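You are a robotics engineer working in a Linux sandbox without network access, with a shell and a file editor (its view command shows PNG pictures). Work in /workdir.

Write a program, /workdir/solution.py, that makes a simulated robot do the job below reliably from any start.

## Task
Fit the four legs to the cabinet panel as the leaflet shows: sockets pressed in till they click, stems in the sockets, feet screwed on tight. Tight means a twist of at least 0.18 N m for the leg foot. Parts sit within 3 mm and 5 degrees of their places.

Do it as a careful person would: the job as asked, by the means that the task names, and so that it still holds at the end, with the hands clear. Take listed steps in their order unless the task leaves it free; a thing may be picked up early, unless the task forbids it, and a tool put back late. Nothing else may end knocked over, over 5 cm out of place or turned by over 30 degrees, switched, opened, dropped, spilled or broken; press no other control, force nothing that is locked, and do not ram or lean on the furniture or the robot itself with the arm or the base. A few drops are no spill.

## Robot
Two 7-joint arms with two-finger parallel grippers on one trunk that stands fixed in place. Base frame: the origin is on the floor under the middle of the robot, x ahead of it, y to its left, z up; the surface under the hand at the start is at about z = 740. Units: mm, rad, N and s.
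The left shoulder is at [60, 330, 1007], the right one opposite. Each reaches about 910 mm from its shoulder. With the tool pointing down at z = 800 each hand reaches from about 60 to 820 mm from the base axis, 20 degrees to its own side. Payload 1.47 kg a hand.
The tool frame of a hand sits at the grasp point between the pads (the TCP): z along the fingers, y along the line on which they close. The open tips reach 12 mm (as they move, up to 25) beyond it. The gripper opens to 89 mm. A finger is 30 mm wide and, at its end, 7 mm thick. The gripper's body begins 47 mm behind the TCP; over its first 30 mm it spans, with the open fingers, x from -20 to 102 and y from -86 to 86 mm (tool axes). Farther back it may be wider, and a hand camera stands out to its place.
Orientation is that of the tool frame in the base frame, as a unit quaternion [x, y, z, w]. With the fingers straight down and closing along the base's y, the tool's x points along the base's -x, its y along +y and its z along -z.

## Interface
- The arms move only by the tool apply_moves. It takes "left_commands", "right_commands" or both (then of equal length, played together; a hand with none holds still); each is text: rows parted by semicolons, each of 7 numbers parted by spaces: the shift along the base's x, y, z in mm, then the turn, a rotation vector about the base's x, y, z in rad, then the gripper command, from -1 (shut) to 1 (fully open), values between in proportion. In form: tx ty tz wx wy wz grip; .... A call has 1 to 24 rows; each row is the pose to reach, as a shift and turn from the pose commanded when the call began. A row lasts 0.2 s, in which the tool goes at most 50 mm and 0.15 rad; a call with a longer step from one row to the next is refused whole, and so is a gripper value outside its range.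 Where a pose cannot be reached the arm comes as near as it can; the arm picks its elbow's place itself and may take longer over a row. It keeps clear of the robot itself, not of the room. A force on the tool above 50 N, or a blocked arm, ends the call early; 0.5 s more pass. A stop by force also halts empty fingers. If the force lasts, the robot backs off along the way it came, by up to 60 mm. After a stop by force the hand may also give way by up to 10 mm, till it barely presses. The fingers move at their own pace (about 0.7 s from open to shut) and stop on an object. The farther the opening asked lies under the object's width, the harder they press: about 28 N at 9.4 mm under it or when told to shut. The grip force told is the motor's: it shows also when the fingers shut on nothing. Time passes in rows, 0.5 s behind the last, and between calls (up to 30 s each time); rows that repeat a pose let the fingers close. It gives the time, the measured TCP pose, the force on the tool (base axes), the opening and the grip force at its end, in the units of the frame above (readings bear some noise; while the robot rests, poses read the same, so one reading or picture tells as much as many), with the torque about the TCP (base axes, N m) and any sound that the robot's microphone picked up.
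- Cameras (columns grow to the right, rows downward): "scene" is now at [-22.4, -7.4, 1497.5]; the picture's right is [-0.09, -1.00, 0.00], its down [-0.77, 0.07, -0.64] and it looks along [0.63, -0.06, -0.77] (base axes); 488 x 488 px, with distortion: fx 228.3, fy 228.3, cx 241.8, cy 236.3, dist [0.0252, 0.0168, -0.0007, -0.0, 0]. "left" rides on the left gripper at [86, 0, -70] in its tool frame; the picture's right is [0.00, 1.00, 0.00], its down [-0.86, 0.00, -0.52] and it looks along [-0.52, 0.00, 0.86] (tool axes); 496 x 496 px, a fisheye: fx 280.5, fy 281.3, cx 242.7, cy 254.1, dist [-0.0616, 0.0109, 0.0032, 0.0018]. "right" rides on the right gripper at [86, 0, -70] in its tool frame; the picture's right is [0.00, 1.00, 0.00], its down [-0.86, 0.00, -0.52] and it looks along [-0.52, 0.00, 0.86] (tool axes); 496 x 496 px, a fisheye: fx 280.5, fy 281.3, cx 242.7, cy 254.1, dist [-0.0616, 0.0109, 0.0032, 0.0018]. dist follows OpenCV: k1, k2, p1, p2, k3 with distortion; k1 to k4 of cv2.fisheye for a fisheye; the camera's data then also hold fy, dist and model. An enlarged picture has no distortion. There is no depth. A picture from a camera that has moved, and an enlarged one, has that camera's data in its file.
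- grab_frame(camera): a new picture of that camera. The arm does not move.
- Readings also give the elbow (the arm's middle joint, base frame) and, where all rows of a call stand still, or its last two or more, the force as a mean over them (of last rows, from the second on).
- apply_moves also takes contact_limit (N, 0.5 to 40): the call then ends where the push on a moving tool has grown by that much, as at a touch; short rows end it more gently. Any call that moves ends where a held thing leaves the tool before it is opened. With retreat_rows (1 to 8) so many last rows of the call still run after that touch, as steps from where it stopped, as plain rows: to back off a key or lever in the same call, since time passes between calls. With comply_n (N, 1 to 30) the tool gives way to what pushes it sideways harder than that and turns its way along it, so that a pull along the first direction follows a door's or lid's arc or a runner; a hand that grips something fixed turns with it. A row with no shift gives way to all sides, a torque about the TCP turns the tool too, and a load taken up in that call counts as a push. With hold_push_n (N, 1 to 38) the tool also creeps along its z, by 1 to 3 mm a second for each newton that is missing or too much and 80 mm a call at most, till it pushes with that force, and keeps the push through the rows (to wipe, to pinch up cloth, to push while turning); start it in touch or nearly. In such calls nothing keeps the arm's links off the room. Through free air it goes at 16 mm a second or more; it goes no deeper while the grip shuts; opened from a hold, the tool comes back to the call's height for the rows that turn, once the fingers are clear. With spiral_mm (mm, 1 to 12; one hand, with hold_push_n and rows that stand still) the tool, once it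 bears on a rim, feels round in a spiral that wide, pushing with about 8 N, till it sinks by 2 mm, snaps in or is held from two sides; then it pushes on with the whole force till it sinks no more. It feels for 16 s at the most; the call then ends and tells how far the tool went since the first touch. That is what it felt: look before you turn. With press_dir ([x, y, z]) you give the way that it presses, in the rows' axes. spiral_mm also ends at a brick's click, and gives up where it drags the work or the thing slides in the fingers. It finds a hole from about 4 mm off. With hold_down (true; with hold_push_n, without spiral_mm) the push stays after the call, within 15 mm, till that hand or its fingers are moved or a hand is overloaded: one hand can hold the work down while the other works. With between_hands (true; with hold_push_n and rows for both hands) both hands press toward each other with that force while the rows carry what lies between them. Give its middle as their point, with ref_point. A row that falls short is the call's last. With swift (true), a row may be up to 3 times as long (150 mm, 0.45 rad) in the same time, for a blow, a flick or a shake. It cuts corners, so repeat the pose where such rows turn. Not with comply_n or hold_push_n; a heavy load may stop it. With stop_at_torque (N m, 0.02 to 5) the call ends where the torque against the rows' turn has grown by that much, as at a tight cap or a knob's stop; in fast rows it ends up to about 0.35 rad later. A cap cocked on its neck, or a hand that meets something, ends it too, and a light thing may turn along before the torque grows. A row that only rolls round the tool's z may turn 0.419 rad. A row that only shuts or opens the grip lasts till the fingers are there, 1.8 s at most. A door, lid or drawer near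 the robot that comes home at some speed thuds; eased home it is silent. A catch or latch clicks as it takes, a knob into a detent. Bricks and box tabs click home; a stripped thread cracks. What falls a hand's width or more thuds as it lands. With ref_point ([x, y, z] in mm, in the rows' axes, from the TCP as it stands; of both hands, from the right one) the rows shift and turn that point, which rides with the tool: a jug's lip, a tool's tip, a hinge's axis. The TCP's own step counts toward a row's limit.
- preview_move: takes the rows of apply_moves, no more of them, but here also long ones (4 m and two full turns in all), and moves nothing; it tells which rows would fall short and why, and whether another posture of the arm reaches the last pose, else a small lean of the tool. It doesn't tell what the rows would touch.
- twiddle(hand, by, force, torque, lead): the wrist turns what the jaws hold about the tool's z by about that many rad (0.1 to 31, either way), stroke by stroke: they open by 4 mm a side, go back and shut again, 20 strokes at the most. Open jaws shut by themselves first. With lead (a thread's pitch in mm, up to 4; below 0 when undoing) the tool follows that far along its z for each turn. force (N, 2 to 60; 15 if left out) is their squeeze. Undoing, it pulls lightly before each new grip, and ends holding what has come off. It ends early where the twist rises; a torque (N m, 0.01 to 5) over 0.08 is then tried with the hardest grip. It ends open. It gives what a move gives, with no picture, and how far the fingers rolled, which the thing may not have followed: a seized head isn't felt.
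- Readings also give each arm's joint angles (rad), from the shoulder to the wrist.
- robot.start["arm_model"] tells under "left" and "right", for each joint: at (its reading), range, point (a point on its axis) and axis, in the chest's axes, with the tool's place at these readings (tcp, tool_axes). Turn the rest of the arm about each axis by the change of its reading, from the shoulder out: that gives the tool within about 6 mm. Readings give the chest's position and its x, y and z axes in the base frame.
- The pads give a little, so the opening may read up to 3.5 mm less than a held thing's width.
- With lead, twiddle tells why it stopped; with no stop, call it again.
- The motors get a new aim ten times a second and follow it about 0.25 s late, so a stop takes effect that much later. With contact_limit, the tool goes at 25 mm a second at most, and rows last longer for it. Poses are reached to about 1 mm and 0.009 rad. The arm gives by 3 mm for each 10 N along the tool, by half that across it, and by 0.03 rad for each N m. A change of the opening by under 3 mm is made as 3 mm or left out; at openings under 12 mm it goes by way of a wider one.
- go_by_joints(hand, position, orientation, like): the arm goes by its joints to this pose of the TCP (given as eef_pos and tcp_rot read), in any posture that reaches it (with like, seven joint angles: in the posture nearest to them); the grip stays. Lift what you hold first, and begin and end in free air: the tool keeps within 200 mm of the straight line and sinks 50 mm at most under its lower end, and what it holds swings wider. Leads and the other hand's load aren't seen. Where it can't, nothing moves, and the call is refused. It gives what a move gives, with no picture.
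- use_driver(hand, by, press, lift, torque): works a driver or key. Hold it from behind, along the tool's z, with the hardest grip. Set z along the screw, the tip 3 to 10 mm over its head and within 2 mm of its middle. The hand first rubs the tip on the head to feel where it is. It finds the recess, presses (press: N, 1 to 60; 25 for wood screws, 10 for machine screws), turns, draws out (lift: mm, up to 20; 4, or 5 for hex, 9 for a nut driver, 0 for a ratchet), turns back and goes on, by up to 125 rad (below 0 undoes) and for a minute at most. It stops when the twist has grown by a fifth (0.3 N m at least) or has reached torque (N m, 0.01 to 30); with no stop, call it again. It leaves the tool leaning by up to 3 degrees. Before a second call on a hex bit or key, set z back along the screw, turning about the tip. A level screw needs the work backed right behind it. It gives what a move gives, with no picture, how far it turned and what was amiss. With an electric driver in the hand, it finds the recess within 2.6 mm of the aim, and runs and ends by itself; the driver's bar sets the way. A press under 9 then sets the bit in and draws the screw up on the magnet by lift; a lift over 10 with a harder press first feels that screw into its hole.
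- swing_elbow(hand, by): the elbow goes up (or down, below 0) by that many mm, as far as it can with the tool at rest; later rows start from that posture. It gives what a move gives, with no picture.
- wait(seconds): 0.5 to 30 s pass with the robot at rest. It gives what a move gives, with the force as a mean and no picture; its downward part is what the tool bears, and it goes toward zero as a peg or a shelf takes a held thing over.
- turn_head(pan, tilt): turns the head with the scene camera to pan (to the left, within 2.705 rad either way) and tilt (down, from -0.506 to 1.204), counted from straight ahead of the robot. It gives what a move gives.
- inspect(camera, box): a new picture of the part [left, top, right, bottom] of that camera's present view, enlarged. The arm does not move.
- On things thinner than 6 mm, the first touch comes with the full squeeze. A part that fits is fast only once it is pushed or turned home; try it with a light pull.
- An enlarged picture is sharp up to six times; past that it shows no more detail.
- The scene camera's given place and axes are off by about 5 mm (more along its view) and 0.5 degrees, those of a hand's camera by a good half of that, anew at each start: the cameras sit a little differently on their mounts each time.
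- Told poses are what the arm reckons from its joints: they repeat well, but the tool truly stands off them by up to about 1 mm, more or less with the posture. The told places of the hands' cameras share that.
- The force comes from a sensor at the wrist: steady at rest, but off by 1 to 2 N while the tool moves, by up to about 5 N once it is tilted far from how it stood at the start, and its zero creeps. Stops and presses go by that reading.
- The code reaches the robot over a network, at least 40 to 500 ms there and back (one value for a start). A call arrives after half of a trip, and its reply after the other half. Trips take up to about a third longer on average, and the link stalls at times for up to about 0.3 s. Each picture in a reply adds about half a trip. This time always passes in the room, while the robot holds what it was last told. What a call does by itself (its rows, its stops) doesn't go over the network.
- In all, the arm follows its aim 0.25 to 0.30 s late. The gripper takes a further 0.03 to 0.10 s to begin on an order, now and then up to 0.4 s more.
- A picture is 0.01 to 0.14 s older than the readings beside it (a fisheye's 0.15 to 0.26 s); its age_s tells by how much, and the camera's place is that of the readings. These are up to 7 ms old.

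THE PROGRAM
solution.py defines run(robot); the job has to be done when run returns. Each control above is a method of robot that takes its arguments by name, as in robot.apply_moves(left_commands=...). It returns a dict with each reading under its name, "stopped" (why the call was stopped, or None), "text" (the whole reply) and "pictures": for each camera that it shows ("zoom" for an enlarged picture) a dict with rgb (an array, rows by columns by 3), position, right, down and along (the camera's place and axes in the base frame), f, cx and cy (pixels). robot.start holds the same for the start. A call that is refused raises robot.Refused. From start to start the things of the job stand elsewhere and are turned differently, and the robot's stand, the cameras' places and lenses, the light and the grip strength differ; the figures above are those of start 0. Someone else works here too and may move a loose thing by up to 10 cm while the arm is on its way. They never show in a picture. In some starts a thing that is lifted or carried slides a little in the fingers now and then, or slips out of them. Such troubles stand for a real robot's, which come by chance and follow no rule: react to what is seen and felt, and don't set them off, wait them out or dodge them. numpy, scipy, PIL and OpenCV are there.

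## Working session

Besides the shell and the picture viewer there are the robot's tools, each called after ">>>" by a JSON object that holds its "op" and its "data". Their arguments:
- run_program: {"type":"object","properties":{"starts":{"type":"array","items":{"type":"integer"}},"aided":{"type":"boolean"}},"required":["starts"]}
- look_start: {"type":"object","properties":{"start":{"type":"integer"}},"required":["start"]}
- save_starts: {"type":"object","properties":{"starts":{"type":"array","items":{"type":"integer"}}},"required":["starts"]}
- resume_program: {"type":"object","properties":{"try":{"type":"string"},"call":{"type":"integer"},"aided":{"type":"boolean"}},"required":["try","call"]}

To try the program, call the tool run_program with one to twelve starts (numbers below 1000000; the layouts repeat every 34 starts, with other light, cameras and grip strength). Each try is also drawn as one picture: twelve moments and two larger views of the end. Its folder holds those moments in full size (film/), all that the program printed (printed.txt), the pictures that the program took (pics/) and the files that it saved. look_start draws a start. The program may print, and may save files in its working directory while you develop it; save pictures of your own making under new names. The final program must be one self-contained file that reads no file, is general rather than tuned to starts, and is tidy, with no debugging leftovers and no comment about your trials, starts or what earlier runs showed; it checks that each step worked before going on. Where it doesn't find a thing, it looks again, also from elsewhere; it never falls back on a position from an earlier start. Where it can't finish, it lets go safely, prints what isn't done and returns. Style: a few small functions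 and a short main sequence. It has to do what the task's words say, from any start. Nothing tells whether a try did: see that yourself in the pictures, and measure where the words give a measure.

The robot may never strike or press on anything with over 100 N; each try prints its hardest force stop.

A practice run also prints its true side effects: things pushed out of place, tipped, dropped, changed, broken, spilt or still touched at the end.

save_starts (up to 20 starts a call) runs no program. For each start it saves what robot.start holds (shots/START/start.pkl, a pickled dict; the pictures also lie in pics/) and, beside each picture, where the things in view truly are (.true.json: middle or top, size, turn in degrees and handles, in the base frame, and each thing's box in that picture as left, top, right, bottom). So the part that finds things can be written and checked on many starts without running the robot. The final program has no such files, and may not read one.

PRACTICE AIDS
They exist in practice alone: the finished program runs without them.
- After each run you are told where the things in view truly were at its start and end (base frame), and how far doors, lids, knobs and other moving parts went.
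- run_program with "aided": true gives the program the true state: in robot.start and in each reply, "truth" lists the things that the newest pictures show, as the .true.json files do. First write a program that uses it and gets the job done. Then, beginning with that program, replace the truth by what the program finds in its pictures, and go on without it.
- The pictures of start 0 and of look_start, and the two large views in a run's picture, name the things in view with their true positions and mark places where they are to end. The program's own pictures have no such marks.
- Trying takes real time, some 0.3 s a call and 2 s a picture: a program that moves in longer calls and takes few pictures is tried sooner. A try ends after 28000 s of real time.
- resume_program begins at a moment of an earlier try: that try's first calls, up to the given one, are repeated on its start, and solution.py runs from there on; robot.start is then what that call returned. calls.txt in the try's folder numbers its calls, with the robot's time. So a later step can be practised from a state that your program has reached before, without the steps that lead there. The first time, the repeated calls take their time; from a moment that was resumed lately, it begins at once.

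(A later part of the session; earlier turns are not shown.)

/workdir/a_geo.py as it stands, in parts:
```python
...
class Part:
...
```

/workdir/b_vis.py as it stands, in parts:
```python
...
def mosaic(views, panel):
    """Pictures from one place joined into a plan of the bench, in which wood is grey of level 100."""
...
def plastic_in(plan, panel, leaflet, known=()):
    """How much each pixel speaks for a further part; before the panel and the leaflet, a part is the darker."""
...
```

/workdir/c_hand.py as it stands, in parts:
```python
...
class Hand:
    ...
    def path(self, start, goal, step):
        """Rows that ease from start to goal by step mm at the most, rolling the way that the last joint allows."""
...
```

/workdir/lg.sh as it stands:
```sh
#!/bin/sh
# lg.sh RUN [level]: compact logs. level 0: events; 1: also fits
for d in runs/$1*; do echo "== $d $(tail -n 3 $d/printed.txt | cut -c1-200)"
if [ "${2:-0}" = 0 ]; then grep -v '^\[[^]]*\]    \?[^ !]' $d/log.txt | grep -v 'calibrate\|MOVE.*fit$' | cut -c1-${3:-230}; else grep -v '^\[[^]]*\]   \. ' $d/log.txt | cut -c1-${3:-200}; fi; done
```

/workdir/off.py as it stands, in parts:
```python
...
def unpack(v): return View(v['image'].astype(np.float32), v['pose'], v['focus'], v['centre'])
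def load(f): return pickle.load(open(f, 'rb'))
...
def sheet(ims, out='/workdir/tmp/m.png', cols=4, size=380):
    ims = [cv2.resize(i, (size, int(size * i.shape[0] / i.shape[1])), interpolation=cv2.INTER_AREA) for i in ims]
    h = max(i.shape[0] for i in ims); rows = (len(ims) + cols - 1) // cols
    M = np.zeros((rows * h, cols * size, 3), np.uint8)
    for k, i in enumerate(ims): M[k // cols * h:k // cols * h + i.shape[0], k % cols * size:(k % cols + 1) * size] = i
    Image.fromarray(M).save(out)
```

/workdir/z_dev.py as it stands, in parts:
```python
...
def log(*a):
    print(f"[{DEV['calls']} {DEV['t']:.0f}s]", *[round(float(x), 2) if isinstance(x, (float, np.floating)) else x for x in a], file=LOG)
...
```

View /workdir/tmp/m.png

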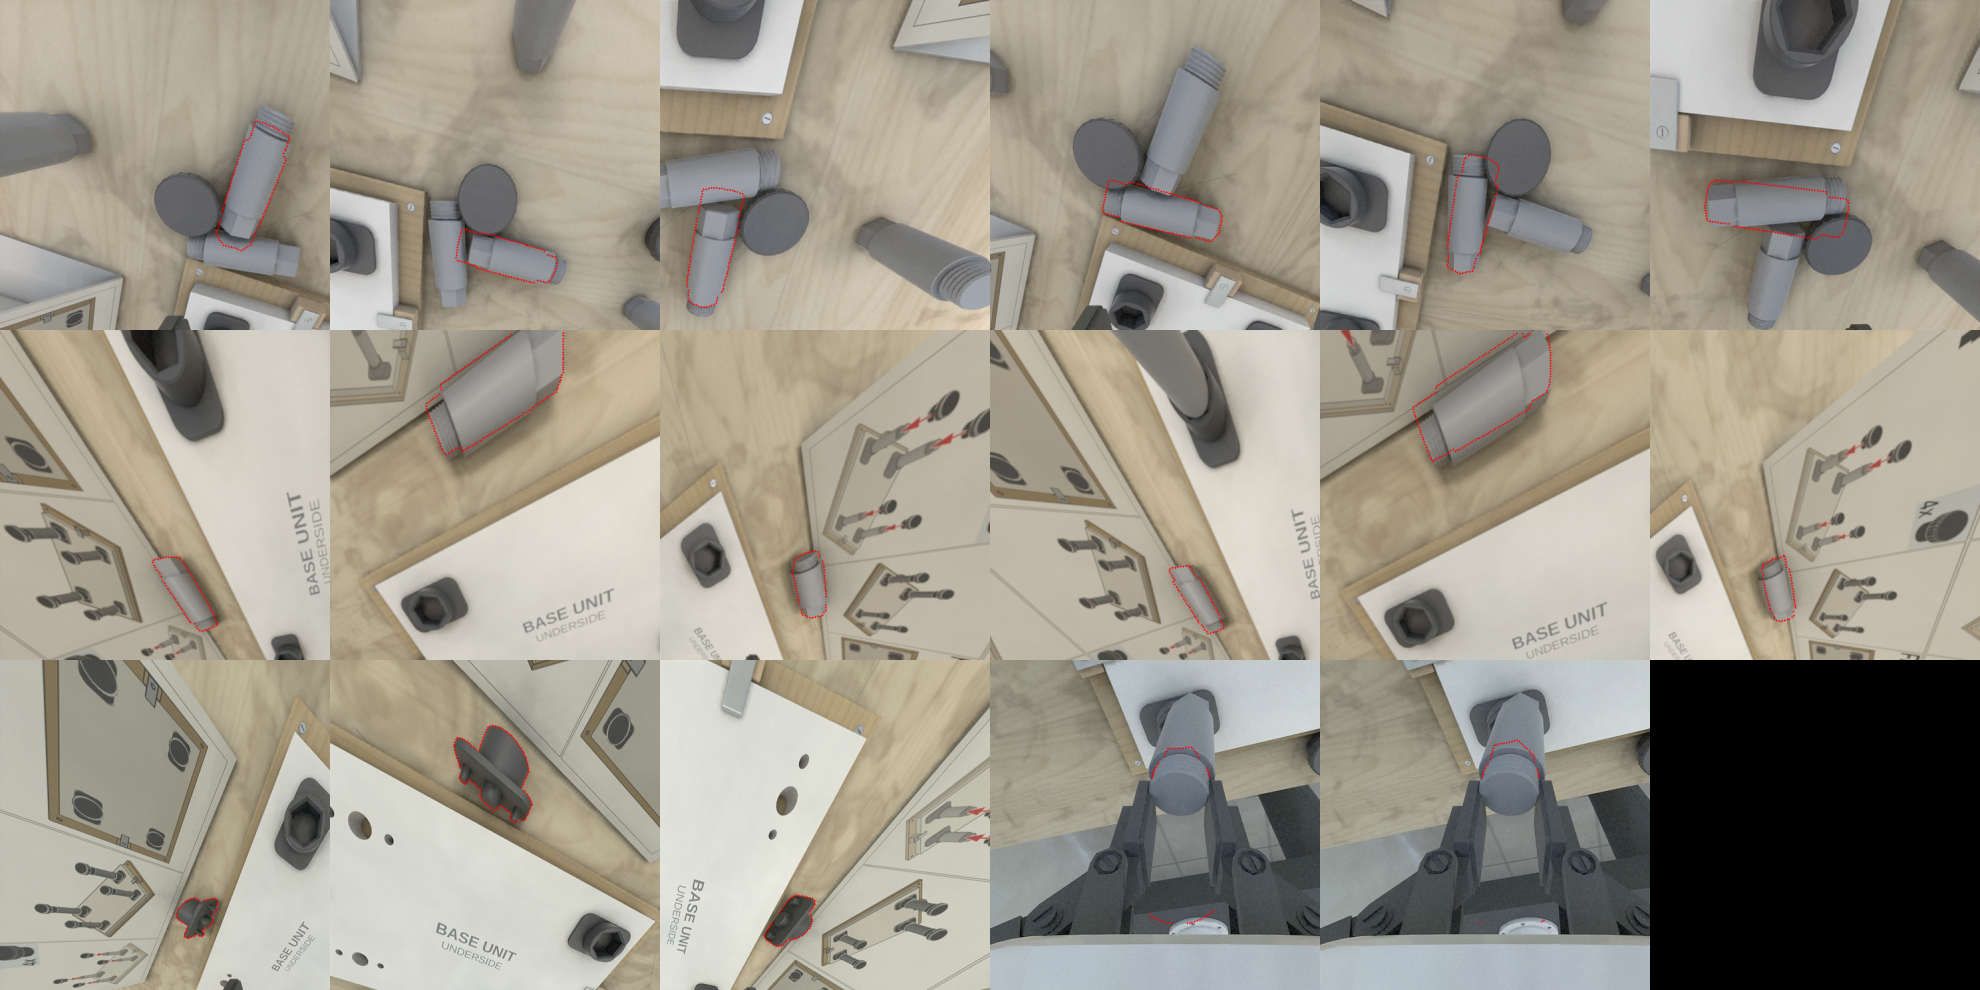

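```bash
cd /workdir && cat > tmp/v9.py <<'EOF'
import sys; sys.path.insert(0,'/workdir')
from off import *
ims=[]
for f in sorted(glob.glob('/workdir/runs/022_start13/d*_search.pkl'))[:6]:
    d=load(f); v=unpack(d['view']); plan=mosaic([v],d['panel'])
    others=[Part(k,p) for k,p,s in d['loose']]+[Part(k,p) for leg in d['legs'] for k,p in leg.items()]
    e=plastic_in(plan,d['panel'],Part('leaflet',d['leaflet']),others)
    ims+=[np.clip(v.image,0,255).astype(np.uint8),np.vstack([np.clip(plan.image*1.1,0,255).astype(np.uint8),np.dstack([np.clip(e*80+170,0,255).astype(np.uint8)]*3)])]
sheet(ims,cols=6,size=300)
EOF
python3 tmp/v9.py; for s in 0 1 2 4 5 6 7 10 18; do ./lg.sh 022_start$s/ 0 170 2>/dev/null | grep -v 'TROUBLE test\|Trying\|SURVEY\|heard: thud' | awk '/EXAMINE/{ if ($0 ~ /share (0\.[89]|1\.)/) next } {print}' ; done | cut -c1-190
```

```text
== runs/022_start0/calls.txt 
== runs/022_start0/d001_survey.pkl 
== runs/022_start0/d002_examine_stem.pkl 
== runs/022_start0/d003_loose_socket.pkl 
== runs/022_start0/d004_held_socket.pkl 
== runs/022_start0/d005_home_socket.pkl 
== runs/022_start0/d006_loose_socket.pkl 
== runs/022_start0/d007_held_socket.pkl 
== runs/022_start0/d008_home_socket.pkl 
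== runs/022_start0/d009_loose_socket.pkl 
== runs/022_start0/d010_held_socket.pkl 
== runs/022_start0/d011_loose_socket.pkl 
== runs/022_start0/d012_held_socket.pkl 
== runs/022_start0/d013_home_socket.pkl 
== runs/022_start0/d014_loose_socket.pkl 
== runs/022_start0/d015_survey.pkl 
== runs/022_start0/d016_examine_socket.pkl 
== runs/022_start0/d017_loose_socket.pkl 
== runs/022_start0/d018_held_socket.pkl 
== runs/022_start0/d019_home_socket.pkl 
== runs/022_start0/d020_survey.pkl 
== runs/022_start0/d021_loose_stem.pkl 
== runs/022_start0/d022_survey.pkl 
== runs/022_start0/d023_examine_stem.pkl 
== runs/022_start0/d024_loose_stem.pkl 
== runs/022_start0/d025_held_stem.pkl 
== runs/022_start0/d026_seat_socket.pkl 
== runs/022_start0/d027_home_stem.pkl 
== runs/022_start0/d028_loose_stem.pkl 
== runs/022_start0/d029_survey.pkl 
== runs/022_start0/d030_examine_stem.pkl 
== runs/022_start0/d031_loose_stem.pkl 
== runs/022_start0/d032_held_stem.pkl 
== runs/022_start0/d033_seat_socket.pkl 
== runs/022_start0/d034_home_stem.pkl 
== runs/022_start0/d035_loose_stem.pkl 
== runs/022_start0/d036_held_stem.pkl 
== runs/022_start0/d037_loose_stem.pkl 
== runs/022_start0/d038_held_stem.pkl 
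== runs/022_start0/d039_seat_socket.pkl 
== runs/022_start0/d040_home_stem.pkl 
== runs/022_start0/d041_loose_stem.pkl 
== runs/022_start0/d042_held_stem.pkl 
== runs/022_start0/d043_loose_stem.pkl 
== runs/022_start0/d044_held_stem.pkl 
== runs/022_start0/d045_seat_socket.pkl 
== runs/022_start0/d046_home_stem.pkl 
== runs/022_start0/d047_survey.pkl 
== runs/022_start0/d048_loose_foot.pkl 
== runs/022_start0/d049_survey.pkl 
== runs/022_start0/d050_examine_foot.pkl 
== runs/022_start0/d051_loose_foot.pkl 
== runs/022_start0/d052_survey.pkl 
== runs/022_start0/d053_examine_foot.pkl 
== runs/022_start0/d054_loose_foot.pkl 
== runs/022_start0/d055_held_foot.pkl 
== runs/022_start0/d056_seat_stem.pkl 
== runs/022_start0/d057_home_foot.pkl 
== runs/022_start0/d058_loose_foot.pkl 
== runs/022_start0/d059_held_foot.pkl 
== runs/022_start0/d060_seat_stem.pkl 
== runs/022_start0/d061_home_foot.pkl 
== runs/022_start0/d062_loose_foot.pkl 
== runs/022_start0/d063_held_foot.pkl 
== runs/022_start0/d064_seat_stem.pkl 
== runs/022_start0/d065_home_foot.pkl 
== runs/022_start0/d066_loose_foot.pkl 
== runs/022_start0/d067_held_foot.pkl 
== runs/022_start0/d068_loose_foot.pkl 
== runs/022_start0/d069_held_foot.pkl 
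== runs/022_start0/d070_seat_stem.pkl 
== runs/022_start0/d071_home_foot.pkl 
== runs/022_start0/film 
== runs/022_start0/film.png 
== runs/022_start0/joints.txt 
== runs/022_start0/log.txt 
== runs/022_start0/pics 
== runs/022_start0/printed.txt 
== runs/022_start0/solution.py 
== runs/022_start1/calls.txt 
== runs/022_start1/d001_survey.pkl 
== runs/022_start1/d002_loose_socket.pkl 
== runs/022_start1/d003_held_socket.pkl 
== runs/022_start1/d004_home_socket.pkl 
== runs/022_start1/d005_loose_socket.pkl 
== runs/022_start1/d006_survey.pkl 
== runs/022_start1/d007_examine_socket.pkl 
== runs/022_start1/d008_loose_socket.pkl 
== runs/022_start1/d009_held_socket.pkl 
== runs/022_start1/d010_home_socket.pkl 
== runs/022_start1/d011_loose_socket.pkl 
== runs/022_start1/d012_held_socket.pkl 
== runs/022_start1/d013_home_socket.pkl 
== runs/022_start1/d014_loose_socket.pkl 
== runs/022_start1/d015_held_socket.pkl 
== runs/022_start1/d016_loose_socket.pkl 
== runs/022_start1/d017_held_socket.pkl 
== runs/022_start1/d018_home_socket.pkl 
== runs/022_start1/d019_survey.pkl 
== runs/022_start1/d020_loose_stem.pkl 
== runs/022_start1/d021_survey.pkl 
== runs/022_start1/d022_examine_stem.pkl 
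== runs/022_start1/d023_loose_stem.pkl 
== runs/022_start1/d024_held_stem.pkl 
== runs/022_start1/d025_seat_socket.pkl 
== runs/022_start1/d026_home_stem.pkl 
== runs/022_start1/d027_loose_stem.pkl 
== runs/022_start1/d028_survey.pkl 
== runs/022_start1/d029_examine_stem.pkl 
== runs/022_start1/d030_loose_stem.pkl 
== runs/022_start1/d031_held_stem.pkl 
== runs/022_start1/d032_seat_socket.pkl 
== runs/022_start1/d033_home_stem.pkl 
== runs/022_start1/d034_loose_stem.pkl 
== runs/022_start1/d035_held_stem.pkl 
== runs/022_start1/d036_loose_stem.pkl 
== runs/022_start1/d037_held_stem.pkl 
== runs/022_start1/d038_seat_socket.pkl 
== runs/022_start1/d039_home_stem.pkl 
== runs/022_start1/d040_loose_stem.pkl 
== runs/022_start1/d041_held_stem.pkl 
== runs/022_start1/d042_examine_stem.pkl 
== runs/022_start1/d043_loose_stem.pkl 
== runs/022_start1/d044_held_stem.pkl 
== runs/022_start1/d045_loose_stem.pkl 
== runs/022_start1/d046_held_stem.pkl 
== runs/022_start1/d047_seat_socket.pkl 
== runs/022_start1/d048_home_stem.pkl 
== runs/022_start1/d049_survey.pkl 
== runs/022_start1/d050_loose_foot.pkl 
== runs/022_start1/d051_held_foot.pkl 
== runs/022_start1/d052_seat_stem.pkl 
== runs/022_start1/d053_home_foot.pkl 
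== runs/022_start1/d054_loose_foot.pkl 
== runs/022_start1/d055_held_foot.pkl 
== runs/022_start1/d056_seat_stem.pkl 
== runs/022_start1/d057_home_foot.pkl 
== runs/022_start1/d058_loose_foot.pkl 
== runs/022_start1/d059_held_foot.pkl 
== runs/022_start1/d060_seat_stem.pkl 
== runs/022_start1/d061_home_foot.pkl 
== runs/022_start1/d062_loose_foot.pkl 
== runs/022_start1/d063_held_foot.pkl 
== runs/022_start1/d064_loose_foot.pkl 
== runs/022_start1/d065_held_foot.pkl 
== runs/022_start1/d066_seat_stem.pkl 
== runs/022_start1/d067_home_foot.pkl 
== runs/022_start1/film 
== runs/022_start1/film.png 
== runs/022_start1/joints.txt 
== runs/022_start1/log.txt 
== runs/022_start1/pics 
== runs/022_start1/printed.txt 
== runs/022_start1/solution.py 
== runs/022_start2/calls.txt 
== runs/022_start2/d001_survey.pkl 
== runs/022_start2/d002_loose_socket.pkl 
== runs/022_start2/d003_held_socket.pkl 
== runs/022_start2/d004_home_socket.pkl 
== runs/022_start2/d005_loose_socket.pkl 
== runs/022_start2/d006_survey.pkl 
== runs/022_start2/d007_examine_socket.pkl 
== runs/022_start2/d008_loose_socket.pkl 
== runs/022_start2/d009_survey.pkl 
== runs/022_start2/d010_examine_socket.pkl 
== runs/022_start2/d011_loose_socket.pkl 
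== runs/022_start2/d012_held_socket.pkl 
== runs/022_start2/d013_home_socket.pkl 
== runs/022_start2/d014_loose_socket.pkl 
== runs/022_start2/d015_held_socket.pkl 
== runs/022_start2/d016_home_socket.pkl 
== runs/022_start2/d017_loose_socket.pkl 
== runs/022_start2/d018_survey.pkl 
== runs/022_start2/d019_examine_socket.pkl 
== runs/022_start2/d020_loose_socket.pkl 
== runs/022_start2/d021_held_socket.pkl 
== runs/022_start2/d022_loose_socket.pkl 
== runs/022_start2/d023_held_socket.pkl 
== runs/022_start2/d024_home_socket.pkl 
== runs/022_start2/d025_survey.pkl 
== runs/022_start2/d026_loose_stem.pkl 
== runs/022_start2/d027_held_stem.pkl 
== runs/022_start2/d028_slid_stem.pkl 
== runs/022_start2/d029_seat_socket.pkl 
== runs/022_start2/d030_home_stem.pkl 
== runs/022_start2/d031_loose_stem.pkl 
== runs/022_start2/d032_survey.pkl 
== runs/022_start2/d033_examine_stem.pkl 
== runs/022_start2/d034_loose_stem.pkl 
== runs/022_start2/d035_home_stem.pkl 
== runs/022_start2/d036_loose_stem.pkl 
== runs/022_start2/d037_survey.pkl 
== runs/022_start2/d038_examine_stem.pkl 
== runs/022_start2/d039_loose_stem.pkl 
== runs/022_start2/d040_held_stem.pkl 
== runs/022_start2/d041_seat_socket.pkl 
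== runs/022_start2/d042_home_stem.pkl 
== runs/022_start2/d043_loose_stem.pkl 
== runs/022_start2/d044_held_stem.pkl 
== runs/022_start2/d045_seat_socket.pkl 
== runs/022_start2/d046_home_stem.pkl 
== runs/022_start2/d047_survey.pkl 
== runs/022_start2/d048_loose_foot.pkl 
== runs/022_start2/d049_survey.pkl 
== runs/022_start2/d050_examine_foot.pkl 
== runs/022_start2/d051_loose_foot.pkl 
== runs/022_start2/d052_held_foot.pkl 
== runs/022_start2/d053_seat_stem.pkl 
== runs/022_start2/d054_home_foot.pkl 
== runs/022_start2/d055_loose_foot.pkl 
== runs/022_start2/d056_survey.pkl 
== runs/022_start2/d057_examine_foot.pkl 
== runs/022_start2/d058_loose_foot.pkl 
== runs/022_start2/d059_home_foot.pkl 
== runs/022_start2/d060_loose_foot.pkl 
== runs/022_start2/d061_held_foot.pkl 
== runs/022_start2/d062_seat_stem.pkl 
== runs/022_start2/d063_home_foot.pkl 
== runs/022_start2/d064_loose_foot.pkl 
== runs/022_start2/d065_held_foot.pkl 
== runs/022_start2/d066_loose_foot.pkl 
== runs/022_start2/d067_held_foot.pkl 
== runs/022_start2/d068_seat_stem.pkl 
== runs/022_start2/d069_home_foot.pkl 
== runs/022_start2/film 
== runs/022_start2/film.png 
== runs/022_start2/joints.txt 
== runs/022_start2/log.txt 
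== runs/022_start2/pics 
== runs/022_start2/printed.txt 
== runs/022_start2/solution.py 
== runs/022_start4/calls.txt 
== runs/022_start4/d001_survey.pkl 
== runs/022_start4/d002_loose_socket.pkl 
== runs/022_start4/d003_survey.pkl 
== runs/022_start4/d004_examine_socket.pkl 
== runs/022_start4/d005_loose_socket.pkl 
== runs/022_start4/d006_survey.pkl 
== runs/022_start4/d007_examine_socket.pkl 
== runs/022_start4/d008_loose_socket.pkl 
== runs/022_start4/d009_held_socket.pkl 
== runs/022_start4/d010_home_socket.pkl 
== runs/022_start4/d011_loose_socket.pkl 
== runs/022_start4/d012_held_socket.pkl 
== runs/022_start4/d013_home_socket.pkl 
== runs/022_start4/d014_loose_socket.pkl 
== runs/022_start4/d015_held_socket.pkl 
== runs/022_start4/d016_home_socket.pkl 
== runs/022_start4/d017_loose_socket.pkl 
== runs/022_start4/d018_held_socket.pkl 
== runs/022_start4/d019_loose_socket.pkl 
== runs/022_start4/d020_held_socket.pkl 
== runs/022_start4/d021_home_socket.pkl 
== runs/022_start4/d022_survey.pkl 
== runs/022_start4/d023_loose_stem.pkl 
== runs/022_start4/d024_held_stem.pkl 
== runs/022_start4/d025_seat_socket.pkl 
== runs/022_start4/d026_home_stem.pkl 
== runs/022_start4/d027_loose_stem.pkl 
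== runs/022_start4/d028_survey.pkl 
== runs/022_start4/d029_examine_stem.pkl 
== runs/022_start4/d030_loose_stem.pkl 
== runs/022_start4/d031_survey.pkl 
== runs/022_start4/d032_examine_stem.pkl 
== runs/022_start4/d033_loose_stem.pkl 
== runs/022_start4/d034_held_stem.pkl 
== runs/022_start4/d035_loose_stem.pkl 
== runs/022_start4/d036_held_stem.pkl 
== runs/022_start4/d037_seat_socket.pkl 
== runs/022_start4/d038_home_stem.pkl 
== runs/022_start4/d039_loose_stem.pkl 
== runs/022_start4/d040_held_stem.pkl 
== runs/022_start4/d041_seat_socket.pkl 
== runs/022_start4/d042_home_stem.pkl 
== runs/022_start4/d043_loose_stem.pkl 
== runs/022_start4/d044_held_stem.pkl 
== runs/022_start4/d045_loose_stem.pkl 
== runs/022_start4/d046_held_stem.pkl 
== runs/022_start4/d047_seat_socket.pkl 
== runs/022_start4/d048_home_stem.pkl 
== runs/022_start4/d049_survey.pkl 
== runs/022_start4/d050_loose_foot.pkl 
== runs/022_start4/d051_held_foot.pkl 
== runs/022_start4/d052_seat_stem.pkl 
== runs/022_start4/d053_home_foot.pkl 
== runs/022_start4/d054_loose_foot.pkl 
== runs/022_start4/d055_held_foot.pkl 
== runs/022_start4/d056_seat_stem.pkl 
== runs/022_start4/d057_home_foot.pkl 
== runs/022_start4/d058_loose_foot.pkl 
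== runs/022_start4/d059_survey.pkl 
== runs/022_start4/d060_examine_foot.pkl 
== runs/022_start4/d061_loose_foot.pkl 
== runs/022_start4/d062_survey.pkl 
== runs/022_start4/d063_examine_foot.pkl 
== runs/022_start4/d064_loose_foot.pkl 
== runs/022_start4/d065_held_foot.pkl 
== runs/022_start4/d066_seat_stem.pkl 
== runs/022_start4/d067_home_foot.pkl 
== runs/022_start4/d068_loose_foot.pkl 
== runs/022_start4/d069_held_foot.pkl 
== runs/022_start4/d070_examine_foot.pkl 
== runs/022_start4/d071_loose_foot.pkl 
== runs/022_start4/d072_held_foot.pkl 
== runs/022_start4/d073_loose_foot.pkl 
== runs/022_start4/d074_held_foot.pkl 
== runs/022_start4/d075_seat_stem.pkl 
== runs/022_start4/d076_home_foot.pkl 
== runs/022_start4/film 
== runs/022_start4/film.png 
== runs/022_start4/joints.txt 
== runs/022_start4/log.txt 
== runs/022_start4/pics 
== runs/022_start4/printed.txt 
== runs/022_start4/solution.py 
== runs/022_start5/calls.txt 
== runs/022_start5/d001_survey.pkl 
== runs/022_start5/d002_loose_socket.pkl 
== runs/022_start5/d003_held_socket.pkl 
== runs/022_start5/d004_home_socket.pkl 
== runs/022_start5/d005_loose_socket.pkl 
== runs/022_start5/d006_held_socket.pkl 
== runs/022_start5/d007_home_socket.pkl 
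== runs/022_start5/d008_loose_socket.pkl 
== runs/022_start5/d009_held_socket.pkl 
== runs/022_start5/d010_home_socket.pkl 
== runs/022_start5/d011_loose_socket.pkl 
== runs/022_start5/d012_held_socket.pkl 
== runs/022_start5/d013_home_socket.pkl 
== runs/022_start5/d014_survey.pkl 
== runs/022_start5/d015_loose_stem.pkl 
== runs/022_start5/d016_held_stem.pkl 
== runs/022_start5/d017_seat_socket.pkl 
== runs/022_start5/d018_home_stem.pkl 
== runs/022_start5/d019_loose_stem.pkl 
== runs/022_start5/d020_survey.pkl 
== runs/022_start5/d021_examine_stem.pkl 
== runs/022_start5/d022_loose_stem.pkl 
== runs/022_start5/d023_held_stem.pkl 
== runs/022_start5/d024_seat_socket.pkl 
== runs/022_start5/d025_home_stem.pkl 
== runs/022_start5/d026_loose_stem.pkl 
== runs/022_start5/d027_survey.pkl 
== runs/022_start5/d028_examine_stem.pkl 
== runs/022_start5/d029_loose_stem.pkl 
== runs/022_start5/d030_held_stem.pkl 
== runs/022_start5/d031_loose_stem.pkl 
== runs/022_start5/d032_held_stem.pkl 
== runs/022_start5/d033_slid_stem.pkl 
== runs/022_start5/d034_seat_socket.pkl 
== runs/022_start5/d035_home_stem.pkl 
== runs/022_start5/d036_loose_stem.pkl 
== runs/022_start5/d037_held_stem.pkl 
== runs/022_start5/d038_loose_stem.pkl 
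== runs/022_start5/d039_held_stem.pkl 
== runs/022_start5/d040_seat_socket.pkl 
== runs/022_start5/d041_home_stem.pkl 
== runs/022_start5/d042_survey.pkl 
== runs/022_start5/d043_loose_foot.pkl 
== runs/022_start5/d044_held_foot.pkl 
== runs/022_start5/d045_seat_stem.pkl 
== runs/022_start5/d046_home_foot.pkl 
== runs/022_start5/d047_loose_foot.pkl 
== runs/022_start5/d048_held_foot.pkl 
== runs/022_start5/d049_seat_stem.pkl 
== runs/022_start5/d050_home_foot.pkl 
== runs/022_start5/d051_loose_foot.pkl 
== runs/022_start5/d052_held_foot.pkl 
== runs/022_start5/d053_seat_stem.pkl 
== runs/022_start5/d054_home_foot.pkl 
== runs/022_start5/d055_loose_foot.pkl 
== runs/022_start5/d056_survey.pkl 
== runs/022_start5/d057_examine_foot.pkl 
== runs/022_start5/d058_loose_foot.pkl 
== runs/022_start5/d059_survey.pkl 
== runs/022_start5/d060_examine_foot.pkl 
== runs/022_start5/d061_loose_foot.pkl 
== runs/022_start5/d062_held_foot.pkl 
== runs/022_start5/d063_seat_stem.pkl 
== runs/022_start5/d064_home_foot.pkl 
== runs/022_start5/film 
== runs/022_start5/film.png 
== runs/022_start5/joints.txt 
== runs/022_start5/log.txt 
== runs/022_start5/pics 
== runs/022_start5/printed.txt 
== runs/022_start5/solution.py 
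== runs/022_start6/calls.txt 
== runs/022_start6/d001_survey.pkl 
== runs/022_start6/d002_examine_socket.pkl 
== runs/022_start6/d003_loose_socket.pkl 
== runs/022_start6/d004_survey.pkl 
== runs/022_start6/d005_examine_socket.pkl 
== runs/022_start6/d006_loose_socket.pkl 
== runs/022_start6/d007_survey.pkl 
== runs/022_start6/d008_examine_socket.pkl 
== runs/022_start6/d009_loose_socket.pkl 
== runs/022_start6/d010_survey.pkl 
== runs/022_start6/d011_examine_socket.pkl 
== runs/022_start6/d012_loose_socket.pkl 
== runs/022_start6/d013_held_socket.pkl 
== runs/022_start6/d014_home_socket.pkl 
== runs/022_start6/d015_loose_socket.pkl 
== runs/022_start6/d016_held_socket.pkl 
== runs/022_start6/d017_home_socket.pkl 
== runs/022_start6/d018_loose_socket.pkl 
== runs/022_start6/d019_held_socket.pkl 
== runs/022_start6/d020_home_socket.pkl 
== runs/022_start6/d021_loose_socket.pkl 
== runs/022_start6/d022_held_socket.pkl 
== runs/022_start6/d023_home_socket.pkl 
== runs/022_start6/d024_survey.pkl 
== runs/022_start6/d025_loose_stem.pkl 
== runs/022_start6/d026_survey.pkl 
== runs/022_start6/d027_examine_stem.pkl 
== runs/022_start6/d028_loose_stem.pkl 
== runs/022_start6/d029_home_stem.pkl 
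== runs/022_start6/d030_loose_stem.pkl 
== runs/022_start6/d031_survey.pkl 
== runs/022_start6/d032_examine_stem.pkl 
== runs/022_start6/d033_examine_foot.pkl 
== runs/022_start6/d034_examine_foot.pkl 
== runs/022_start6/d035_loose_stem.pkl 
== runs/022_start6/d036_held_stem.pkl 
== runs/022_start6/d037_seat_socket.pkl 
== runs/022_start6/d038_home_stem.pkl 
== runs/022_start6/d039_loose_stem.pkl 
== runs/022_start6/d040_held_stem.pkl 
== runs/022_start6/d041_loose_stem.pkl 
== runs/022_start6/d042_held_stem.pkl 
== runs/022_start6/d043_seat_socket.pkl 
== runs/022_start6/d044_home_stem.pkl 
== runs/022_start6/d045_loose_foot.pkl 
== runs/022_start6/d046_held_foot.pkl 
== runs/022_start6/d047_loose_stem.pkl 
== runs/022_start6/d048_held_stem.pkl 
== runs/022_start6/d049_loose_stem.pkl 
== runs/022_start6/d050_held_stem.pkl 
== runs/022_start6/d051_slid_stem.pkl 
== runs/022_start6/d052_seat_socket.pkl 
== runs/022_start6/d053_home_stem.pkl 
== runs/022_start6/d054_survey.pkl 
== runs/022_start6/d055_loose_foot.pkl 
== runs/022_start6/d056_held_foot.pkl 
== runs/022_start6/d057_seat_stem.pkl 
== runs/022_start6/d058_home_foot.pkl 
== runs/022_start6/d059_loose_foot.pkl 
== runs/022_start6/d060_held_foot.pkl 
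== runs/022_start6/d061_seat_stem.pkl 
== runs/022_start6/d062_home_foot.pkl 
== runs/022_start6/d063_loose_foot.pkl 
== runs/022_start6/d064_held_foot.pkl 
== runs/022_start6/d065_seat_stem.pkl 
== runs/022_start6/d066_home_foot.pkl 
== runs/022_start6/d067_loose_foot.pkl 
== runs/022_start6/d068_held_foot.pkl 
== runs/022_start6/d069_loose_foot.pkl 
== runs/022_start6/d070_held_foot.pkl 
== runs/022_start6/d071_seat_stem.pkl 
== runs/022_start6/d072_home_foot.pkl 
== runs/022_start6/film 
== runs/022_start6/film.png 
== runs/022_start6/joints.txt 
== runs/022_start6/log.txt 
== runs/022_start6/pics 
== runs/022_start6/printed.txt 
== runs/022_start6/solution.py 
== runs/022_start7/calls.txt 
== runs/022_start7/d001_survey.pkl 
== runs/022_start7/d002_loose_socket.pkl 
== runs/022_start7/d003_held_socket.pkl 
== runs/022_start7/d004_home_socket.pkl 
== runs/022_start7/d005_loose_socket.pkl 
== runs/022_start7/d006_survey.pkl 
== runs/022_start7/d007_examine_socket.pkl 
== runs/022_start7/d008_loose_socket.pkl 
== runs/022_start7/d009_survey.pkl 
== runs/022_start7/d010_examine_socket.pkl 
== runs/022_start7/d011_loose_socket.pkl 
== runs/022_start7/d012_held_socket.pkl 
== runs/022_start7/d013_home_socket.pkl 
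== runs/022_start7/d014_loose_socket.pkl 
== runs/022_start7/d015_held_socket.pkl 
== runs/022_start7/d016_loose_socket.pkl 
== runs/022_start7/d017_held_socket.pkl 
== runs/022_start7/d018_home_socket.pkl 
== runs/022_start7/d019_loose_socket.pkl 
== runs/022_start7/d020_held_socket.pkl 
== runs/022_start7/d021_loose_socket.pkl 
== runs/022_start7/d022_held_socket.pkl 
== runs/022_start7/d023_home_socket.pkl 
== runs/022_start7/d024_survey.pkl 
== runs/022_start7/d025_loose_stem.pkl 
== runs/022_start7/d026_survey.pkl 
== runs/022_start7/d027_examine_stem.pkl 
== runs/022_start7/d028_loose_stem.pkl 
== runs/022_start7/d029_held_stem.pkl 
== runs/022_start7/d030_loose_stem.pkl 
== runs/022_start7/d031_survey.pkl 
== runs/022_start7/d032_examine_stem.pkl 
== runs/022_start7/d033_search.pkl 
== runs/022_start7/d034_examine_stem.pkl 
== runs/022_start7/d035_examine_stem.pkl 
== runs/022_start7/d036_examine_stem.pkl 
== runs/022_start7/d037_search.pkl 
== runs/022_start7/d038_examine_stem.pkl 
== runs/022_start7/d039_loose_stem.pkl 
== runs/022_start7/d040_held_stem.pkl 
== runs/022_start7/d041_loose_stem.pkl 
== runs/022_start7/d042_held_stem.pkl 
== runs/022_start7/d043_seat_socket.pkl 
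== runs/022_start7/d044_home_stem.pkl 
== runs/022_start7/d045_loose_stem.pkl 
== runs/022_start7/d046_held_stem.pkl 
== runs/022_start7/d047_slid_stem.pkl 
== runs/022_start7/d048_seat_socket.pkl 
== runs/022_start7/d049_home_stem.pkl 
== runs/022_start7/d050_loose_stem.pkl 
== runs/022_start7/d051_held_stem.pkl 
== runs/022_start7/d052_slid_stem.pkl 
== runs/022_start7/d053_seat_socket.pkl 
== runs/022_start7/d054_home_stem.pkl 
== runs/022_start7/d055_loose_stem.pkl 
== runs/022_start7/d056_held_stem.pkl 
== runs/022_start7/d057_loose_stem.pkl 
== runs/022_start7/d058_held_stem.pkl 
== runs/022_start7/d059_seat_socket.pkl 
== runs/022_start7/d060_home_stem.pkl 
== runs/022_start7/d061_survey.pkl 
== runs/022_start7/d062_loose_foot.pkl 
== runs/022_start7/d063_held_foot.pkl 
== runs/022_start7/d064_seat_stem.pkl 
== runs/022_start7/d065_home_foot.pkl 
== runs/022_start7/d066_loose_foot.pkl 
== runs/022_start7/d067_held_foot.pkl 
== runs/022_start7/d068_seat_stem.pkl 
== runs/022_start7/d069_home_foot.pkl 
== runs/022_start7/d070_loose_foot.pkl 
== runs/022_start7/d071_survey.pkl 
== runs/022_start7/d072_examine_foot.pkl 
== runs/022_start7/d073_loose_foot.pkl 
== runs/022_start7/d074_held_foot.pkl 
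== runs/022_start7/d075_loose_foot.pkl 
== runs/022_start7/d076_survey.pkl 
== runs/022_start7/d077_examine_foot.pkl 
== runs/022_start7/d078_examine_foot.pkl 
== runs/022_start7/d079_loose_foot.pkl 
== runs/022_start7/d080_held_foot.pkl 
== runs/022_start7/d081_examine_foot.pkl 
== runs/022_start7/d082_loose_foot.pkl 
== runs/022_start7/d083_held_foot.pkl 
== runs/022_start7/d084_loose_foot.pkl 
== runs/022_start7/d085_held_foot.pkl 
== runs/022_start7/d086_seat_stem.pkl 
== runs/022_start7/d087_home_foot.pkl 
== runs/022_start7/d088_loose_foot.pkl 
== runs/022_start7/d089_held_foot.pkl 
== runs/022_start7/d090_examine_foot.pkl 
== runs/022_start7/d091_loose_foot.pkl 
== runs/022_start7/d092_held_foot.pkl 
== runs/022_start7/d093_loose_foot.pkl 
== runs/022_start7/d094_held_foot.pkl 
== runs/022_start7/d095_seat_stem.pkl 
== runs/022_start7/d096_home_foot.pkl 
== runs/022_start7/film 
== runs/022_start7/film.png 
== runs/022_start7/joints.txt 
== runs/022_start7/log.txt 
== runs/022_start7/pics 
== runs/022_start7/printed.txt 
== runs/022_start7/solution.py 
== runs/022_start10/calls.txt 
== runs/022_start10/d001_survey.pkl 
== runs/022_start10/d002_loose_socket.pkl 
== runs/022_start10/d003_held_socket.pkl 
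== runs/022_start10/d004_home_socket.pkl 
== runs/022_start10/d005_loose_socket.pkl 
== runs/022_start10/d006_survey.pkl 
== runs/022_start10/d007_examine_socket.pkl 
== runs/022_start10/d008_loose_socket.pkl 
== runs/022_start10/d009_survey.pkl 
== runs/022_start10/d010_examine_socket.pkl 
== runs/022_start10/d011_examine_socket.pkl 
== runs/022_start10/d012_loose_socket.pkl 
== runs/022_start10/d013_held_socket.pkl 
== runs/022_start10/d014_home_socket.pkl 
== runs/022_start10/d015_loose_socket.pkl 
== runs/022_start10/d016_held_socket.pkl 
== runs/022_start10/d017_loose_socket.pkl 
== runs/022_start10/d018_held_socket.pkl 
== runs/022_start10/d019_home_socket.pkl 
== runs/022_start10/d020_loose_socket.pkl 
== runs/022_start10/d021_held_socket.pkl 
== runs/022_start10/d022_examine_socket.pkl 
== runs/022_start10/d023_loose_socket.pkl 
== runs/022_start10/d024_held_socket.pkl 
== runs/022_start10/d025_home_socket.pkl 
== runs/022_start10/d026_survey.pkl 
== runs/022_start10/d027_loose_stem.pkl 
== runs/022_start10/d028_survey.pkl 
== runs/022_start10/d029_examine_stem.pkl 
== runs/022_start10/d030_loose_stem.pkl 
== runs/022_start10/d031_held_stem.pkl 
== runs/022_start10/d032_loose_stem.pkl 
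== runs/022_start10/d033_held_stem.pkl 
== runs/022_start10/d034_seat_socket.pkl 
== runs/022_start10/d035_home_stem.pkl 
== runs/022_start10/d036_loose_stem.pkl 
== runs/022_start10/d037_survey.pkl 
== runs/022_start10/d038_examine_stem.pkl 
== runs/022_start10/d039_loose_stem.pkl 
== runs/022_start10/d040_held_stem.pkl 
== runs/022_start10/d041_loose_stem.pkl 
== runs/022_start10/d042_held_stem.pkl 
== runs/022_start10/d043_slid_stem.pkl 
== runs/022_start10/d044_seat_socket.pkl 
== runs/022_start10/d045_home_stem.pkl 
== runs/022_start10/d046_loose_stem.pkl 
== runs/022_start10/d047_held_stem.pkl 
== runs/022_start10/d048_loose_stem.pkl 
== runs/022_start10/d049_held_stem.pkl 
== runs/022_start10/d050_seat_socket.pkl 
== runs/022_start10/d051_home_stem.pkl 
== runs/022_start10/d052_loose_stem.pkl 
== runs/022_start10/d053_held_stem.pkl 
== runs/022_start10/d054_loose_stem.pkl 
== runs/022_start10/d055_held_stem.pkl 
== runs/022_start10/d056_seat_socket.pkl 
== runs/022_start10/d057_home_stem.pkl 
== runs/022_start10/d058_survey.pkl 
== runs/022_start10/d059_loose_foot.pkl 
== runs/022_start10/d060_survey.pkl 
== runs/022_start10/d061_examine_foot.pkl 
== runs/022_start10/d062_loose_foot.pkl 
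== runs/022_start10/d063_held_foot.pkl 
== runs/022_start10/d064_seat_stem.pkl 
== runs/022_start10/d065_home_foot.pkl 
== runs/022_start10/d066_loose_foot.pkl 
== runs/022_start10/d067_held_foot.pkl 
== runs/022_start10/d068_seat_stem.pkl 
== runs/022_start10/d069_home_foot.pkl 
== runs/022_start10/d070_loose_foot.pkl 
== runs/022_start10/d071_survey.pkl 
== runs/022_start10/d072_examine_foot.pkl 
== runs/022_start10/d073_loose_foot.pkl 
== runs/022_start10/d074_held_foot.pkl 
== runs/022_start10/d075_seat_stem.pkl 
== runs/022_start10/d076_home_foot.pkl 
== runs/022_start10/d077_loose_foot.pkl 
== runs/022_start10/d078_held_foot.pkl 
== runs/022_start10/d079_examine_foot.pkl 
== runs/022_start10/d080_loose_foot.pkl 
== runs/022_start10/d081_held_foot.pkl 
== runs/022_start10/d082_loose_foot.pkl 
== runs/022_start10/d083_held_foot.pkl 
== runs/022_start10/d084_seat_stem.pkl 
== runs/022_start10/d085_home_foot.pkl 
== runs/022_start10/film 
== runs/022_start10/film.png 
== runs/022_start10/joints.txt 
== runs/022_start10/log.txt 
== runs/022_start10/pics 
== runs/022_start10/printed.txt 
== runs/022_start10/solution.py 
== runs/022_start18/calls.txt 
== runs/022_start18/d001_survey.pkl 
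== runs/022_start18/d002_loose_socket.pkl 
== runs/022_start18/d003_held_socket.pkl 
== runs/022_start18/d004_home_socket.pkl 
== runs/022_start18/d005_loose_socket.pkl 
== runs/022_start18/d006_held_socket.pkl 
== runs/022_start18/d007_home_socket.pkl 
== runs/022_start18/d008_loose_socket.pkl 
== runs/022_start18/d009_survey.pkl 
== runs/022_start18/d010_examine_socket.pkl 
== runs/022_start18/d011_loose_socket.pkl 
== runs/022_start18/d012_survey.pkl 
== runs/022_start18/d013_examine_socket.pkl 
== runs/022_start18/d014_loose_socket.pkl 
== runs/022_start18/d015_held_socket.pkl 
== runs/022_start18/d016_home_socket.pkl 
== runs/022_start18/d017_loose_socket.pkl 
== runs/022_start18/d018_held_socket.pkl 
== runs/022_start18/d019_loose_socket.pkl 
== runs/022_start18/d020_held_socket.pkl 
== runs/022_start18/d021_home_socket.pkl 
== runs/022_start18/d022_survey.pkl 
== runs/022_start18/d023_loose_stem.pkl 
== runs/022_start18/d024_held_stem.pkl 
== runs/022_start18/d025_seat_socket.pkl 
== runs/022_start18/d026_home_stem.pkl 
== runs/022_start18/d027_loose_stem.pkl 
== runs/022_start18/d028_survey.pkl 
== runs/022_start18/d029_examine_stem.pkl 
== runs/022_start18/d030_examine_stem.pkl 
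== runs/022_start18/d031_examine_foot.pkl 
== runs/022_start18/d032_loose_stem.pkl 
== runs/022_start18/d033_survey.pkl 
== runs/022_start18/d034_examine_stem.pkl 
== runs/022_start18/d035_loose_stem.pkl 
== runs/022_start18/d036_held_stem.pkl 
== runs/022_start18/d037_loose_stem.pkl 
== runs/022_start18/d038_held_stem.pkl 
== runs/022_start18/d039_slid_stem.pkl 
== runs/022_start18/d040_seat_socket.pkl 
== runs/022_start18/d041_home_stem.pkl 
== runs/022_start18/d042_loose_stem.pkl 
== runs/022_start18/d043_held_stem.pkl 
== runs/022_start18/d044_loose_stem.pkl 
== runs/022_start18/d045_held_stem.pkl 
== runs/022_start18/d046_seat_socket.pkl 
== runs/022_start18/d047_home_stem.pkl 
== runs/022_start18/d048_loose_stem.pkl 
== runs/022_start18/d049_held_stem.pkl 
== runs/022_start18/d050_loose_stem.pkl 
== runs/022_start18/d051_held_stem.pkl 
== runs/022_start18/d052_seat_socket.pkl 
== runs/022_start18/d053_home_stem.pkl 
== runs/022_start18/d054_survey.pkl 
== runs/022_start18/d055_loose_foot.pkl 
== runs/022_start18/d056_held_foot.pkl 
== runs/022_start18/d057_seat_stem.pkl 
== runs/022_start18/d058_home_foot.pkl 
== runs/022_start18/d059_loose_foot.pkl 
== runs/022_start18/d060_held_foot.pkl 
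== runs/022_start18/d061_seat_stem.pkl 
== runs/022_start18/d062_home_foot.pkl 
== runs/022_start18/d063_loose_foot.pkl 
== runs/022_start18/d064_held_foot.pkl 
== runs/022_start18/d065_seat_stem.pkl 
== runs/022_start18/d066_home_foot.pkl 
== runs/022_start18/d067_loose_foot.pkl 
== runs/022_start18/d068_survey.pkl 
== runs/022_start18/d069_examine_foot.pkl 
== runs/022_start18/d070_loose_foot.pkl 
== runs/022_start18/d071_survey.pkl 
== runs/022_start18/d072_examine_foot.pkl 
== runs/022_start18/d073_loose_foot.pkl 
== runs/022_start18/d074_held_foot.pkl 
== runs/022_start18/d075_examine_foot.pkl 
== runs/022_start18/d076_loose_foot.pkl 
== runs/022_start18/d077_held_foot.pkl 
== runs/022_start18/d078_loose_foot.pkl 
== runs/022_start18/d079_held_foot.pkl 
== runs/022_start18/d080_seat_stem.pkl 
== runs/022_start18/d081_home_foot.pkl 
== runs/022_start18/film 
== runs/022_start18/film.png 
== runs/022_start18/joints.txt 
== runs/022_start18/log.txt 
== runs/022_start18/pics 
== runs/022_start18/printed.txt 
== runs/022_start18/solution.py 
```

View /workdir/tmp/m.png

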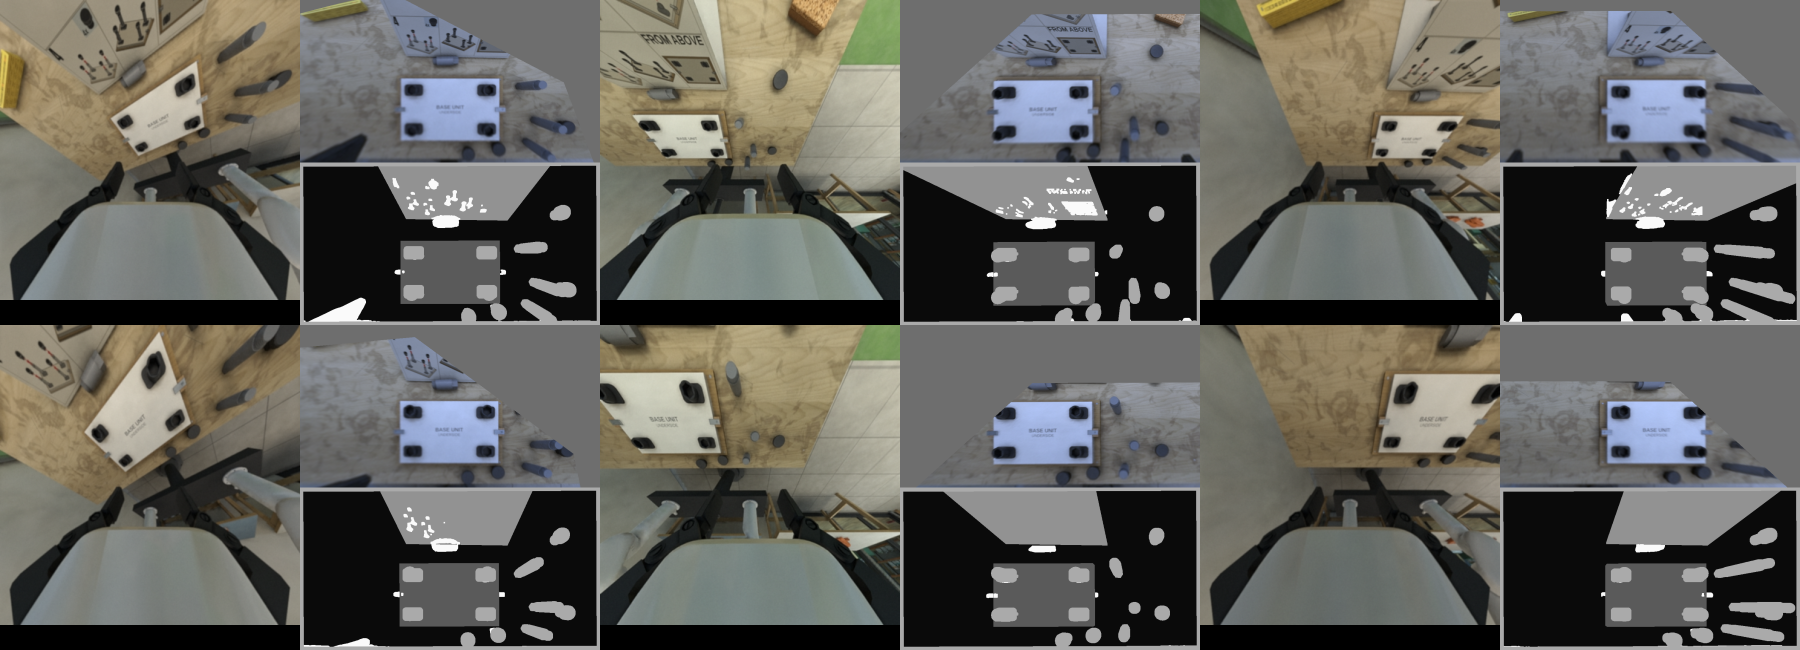

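```bash
cd /workdir && cat > ev.sh <<'EOF'
#!/bin/sh
# ev.sh RUN starts...: only the odd events
r=$1; shift
for s in "$@"; do d=runs/${r}_start$s; echo "== $d $(grep -c 'TEST DROP' $d/log.txt) drops; $(tail -n 1 $d/log.txt)"
grep 'TROUBLE\|EXAMINE\|SEARCH\|  ! \|REFUSED\|NUDGE' $d/log.txt | grep -v 'TROUBLE test\|heard: thud' | awk '/EXAMINE/{ if ($0 ~ /share (0\.[89]|1\.)/) next } /slid\?/{ if ($0 ~ /moved \[ *-?[0-2]\.[0-9]* +-?[0-2]\.[0-9]* +-?[0-2]\.[0-9]* *\]/) next } {print}' | cut -c1-${W:-175} | head -${N:-12}; done
EOF
chmod +x ev.sh; ./ev.sh 022 0 1 2 4 5 6 7 10 18; grep -h EXAMINE runs/022*/log.txt | awk '{for(i=1;i<=NF;i++){if($i=="share")s=$(i+1); if($i=="score")c=$(i+1)}; if (c>300) print s"/"c}' | sort | head -30 | tr '\n' ' '
```

```text
== runs/022_start0 5 drops; [677 1324s] END 1282 s real fitted 12
== runs/022_start1 3 drops; [627 1326s] END 1262 s real fitted 12
== runs/022_start2 6 drops; [683 1400s] END 1406 s real fitted 12
[70 152s] TROUBLE the grip missed the socket
== runs/022_start4 6 drops; [730 1424s] END 1378 s real fitted 12
== runs/022_start5 3 drops; [600 1151s] END 1098 s real fitted 12
[272 511s]   ! slid? 33 stem [540.5 290.8 889.4] moved [ 0.3  1.1 -5. ] tilt 4.2 share 0.70 score 5.4 err [ 0.5  0.8 -5.6] true tilt 0
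[521 1005s] TROUBLE the grip missed the foot
== runs/022_start6 4 drops; [697 1382s] END 1449 s real fitted 12
[95 194s] TROUBLE the right hand was stopped: stopped in row 7 (right hand): the force on the tool changed by as much as was asked; the commanded pose now lies on the row's li
[458 877s]   ! slid? 51 stem [540.1 189.6 882.9] moved [  0.4  -0.8 -11.2] tilt 8.1 share 0.72 score 5.9 err [  0.1  -0.4 -11.1] true tilt 1
== runs/022_start7 6 drops; [900 1978s] END 1822 s real fitted 12
[313 656s] EXAMINE 32 stem [ 905.1 -212.2  777.6] moved [109.2  16.8  20.6] tilt 91.0 share 0.28 score 45 err [ 95.1  82.8 -12.4] true tilt 0
[318 693s] SEARCH 33
[333 720s] EXAMINE 34 stem [ 692.2 -197.   829.3] moved [ 0.7 25.4 42.3] tilt 178.7 share 0.30 score 522 err [ 0.2 -0.  -7.7] true tilt 9
[349 757s] EXAMINE 35 stem [ 377.9 -383.6  878.1] moved [-105.6   16.7   88.1] tilt 147.8 share 0.39 score 0 err [-112.1  119.4   88.1] true tilt 0
[365 792s] EXAMINE 36 stem [ 382.5 -495.4  744.6] moved [-54.6 -79.2 -12.4] tilt 80.4 share 0.34 score 0 err [-107.5    7.6  -45.4] true tilt 0
[368 805s] SEARCH 37
== runs/022_start10 6 drops; [807 1534s] END 1505 s real fitted 12
== runs/022_start18 6 drops; [772 1574s] END 1592 s real fitted 12
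0.30/522 0.32/898 0.35/1230 0.39/1406 0.42/1431 0.42/2055 0.51/2807 0.53/2489 0.55/3209 0.57/3181 0.59/3257 0.59/3297 0.61/3693 0.63/3140 0.63/3212 0.85/7289 0.86/1384 0.86/7150 0.89/11638 0.90/1835 0.91/3576 0.92/12853 0.92/12974 0.92/2352 0.92/3007 0.92/6580 0.92/7090 0.92/7915 0.92/8490 0.93/1895 
```

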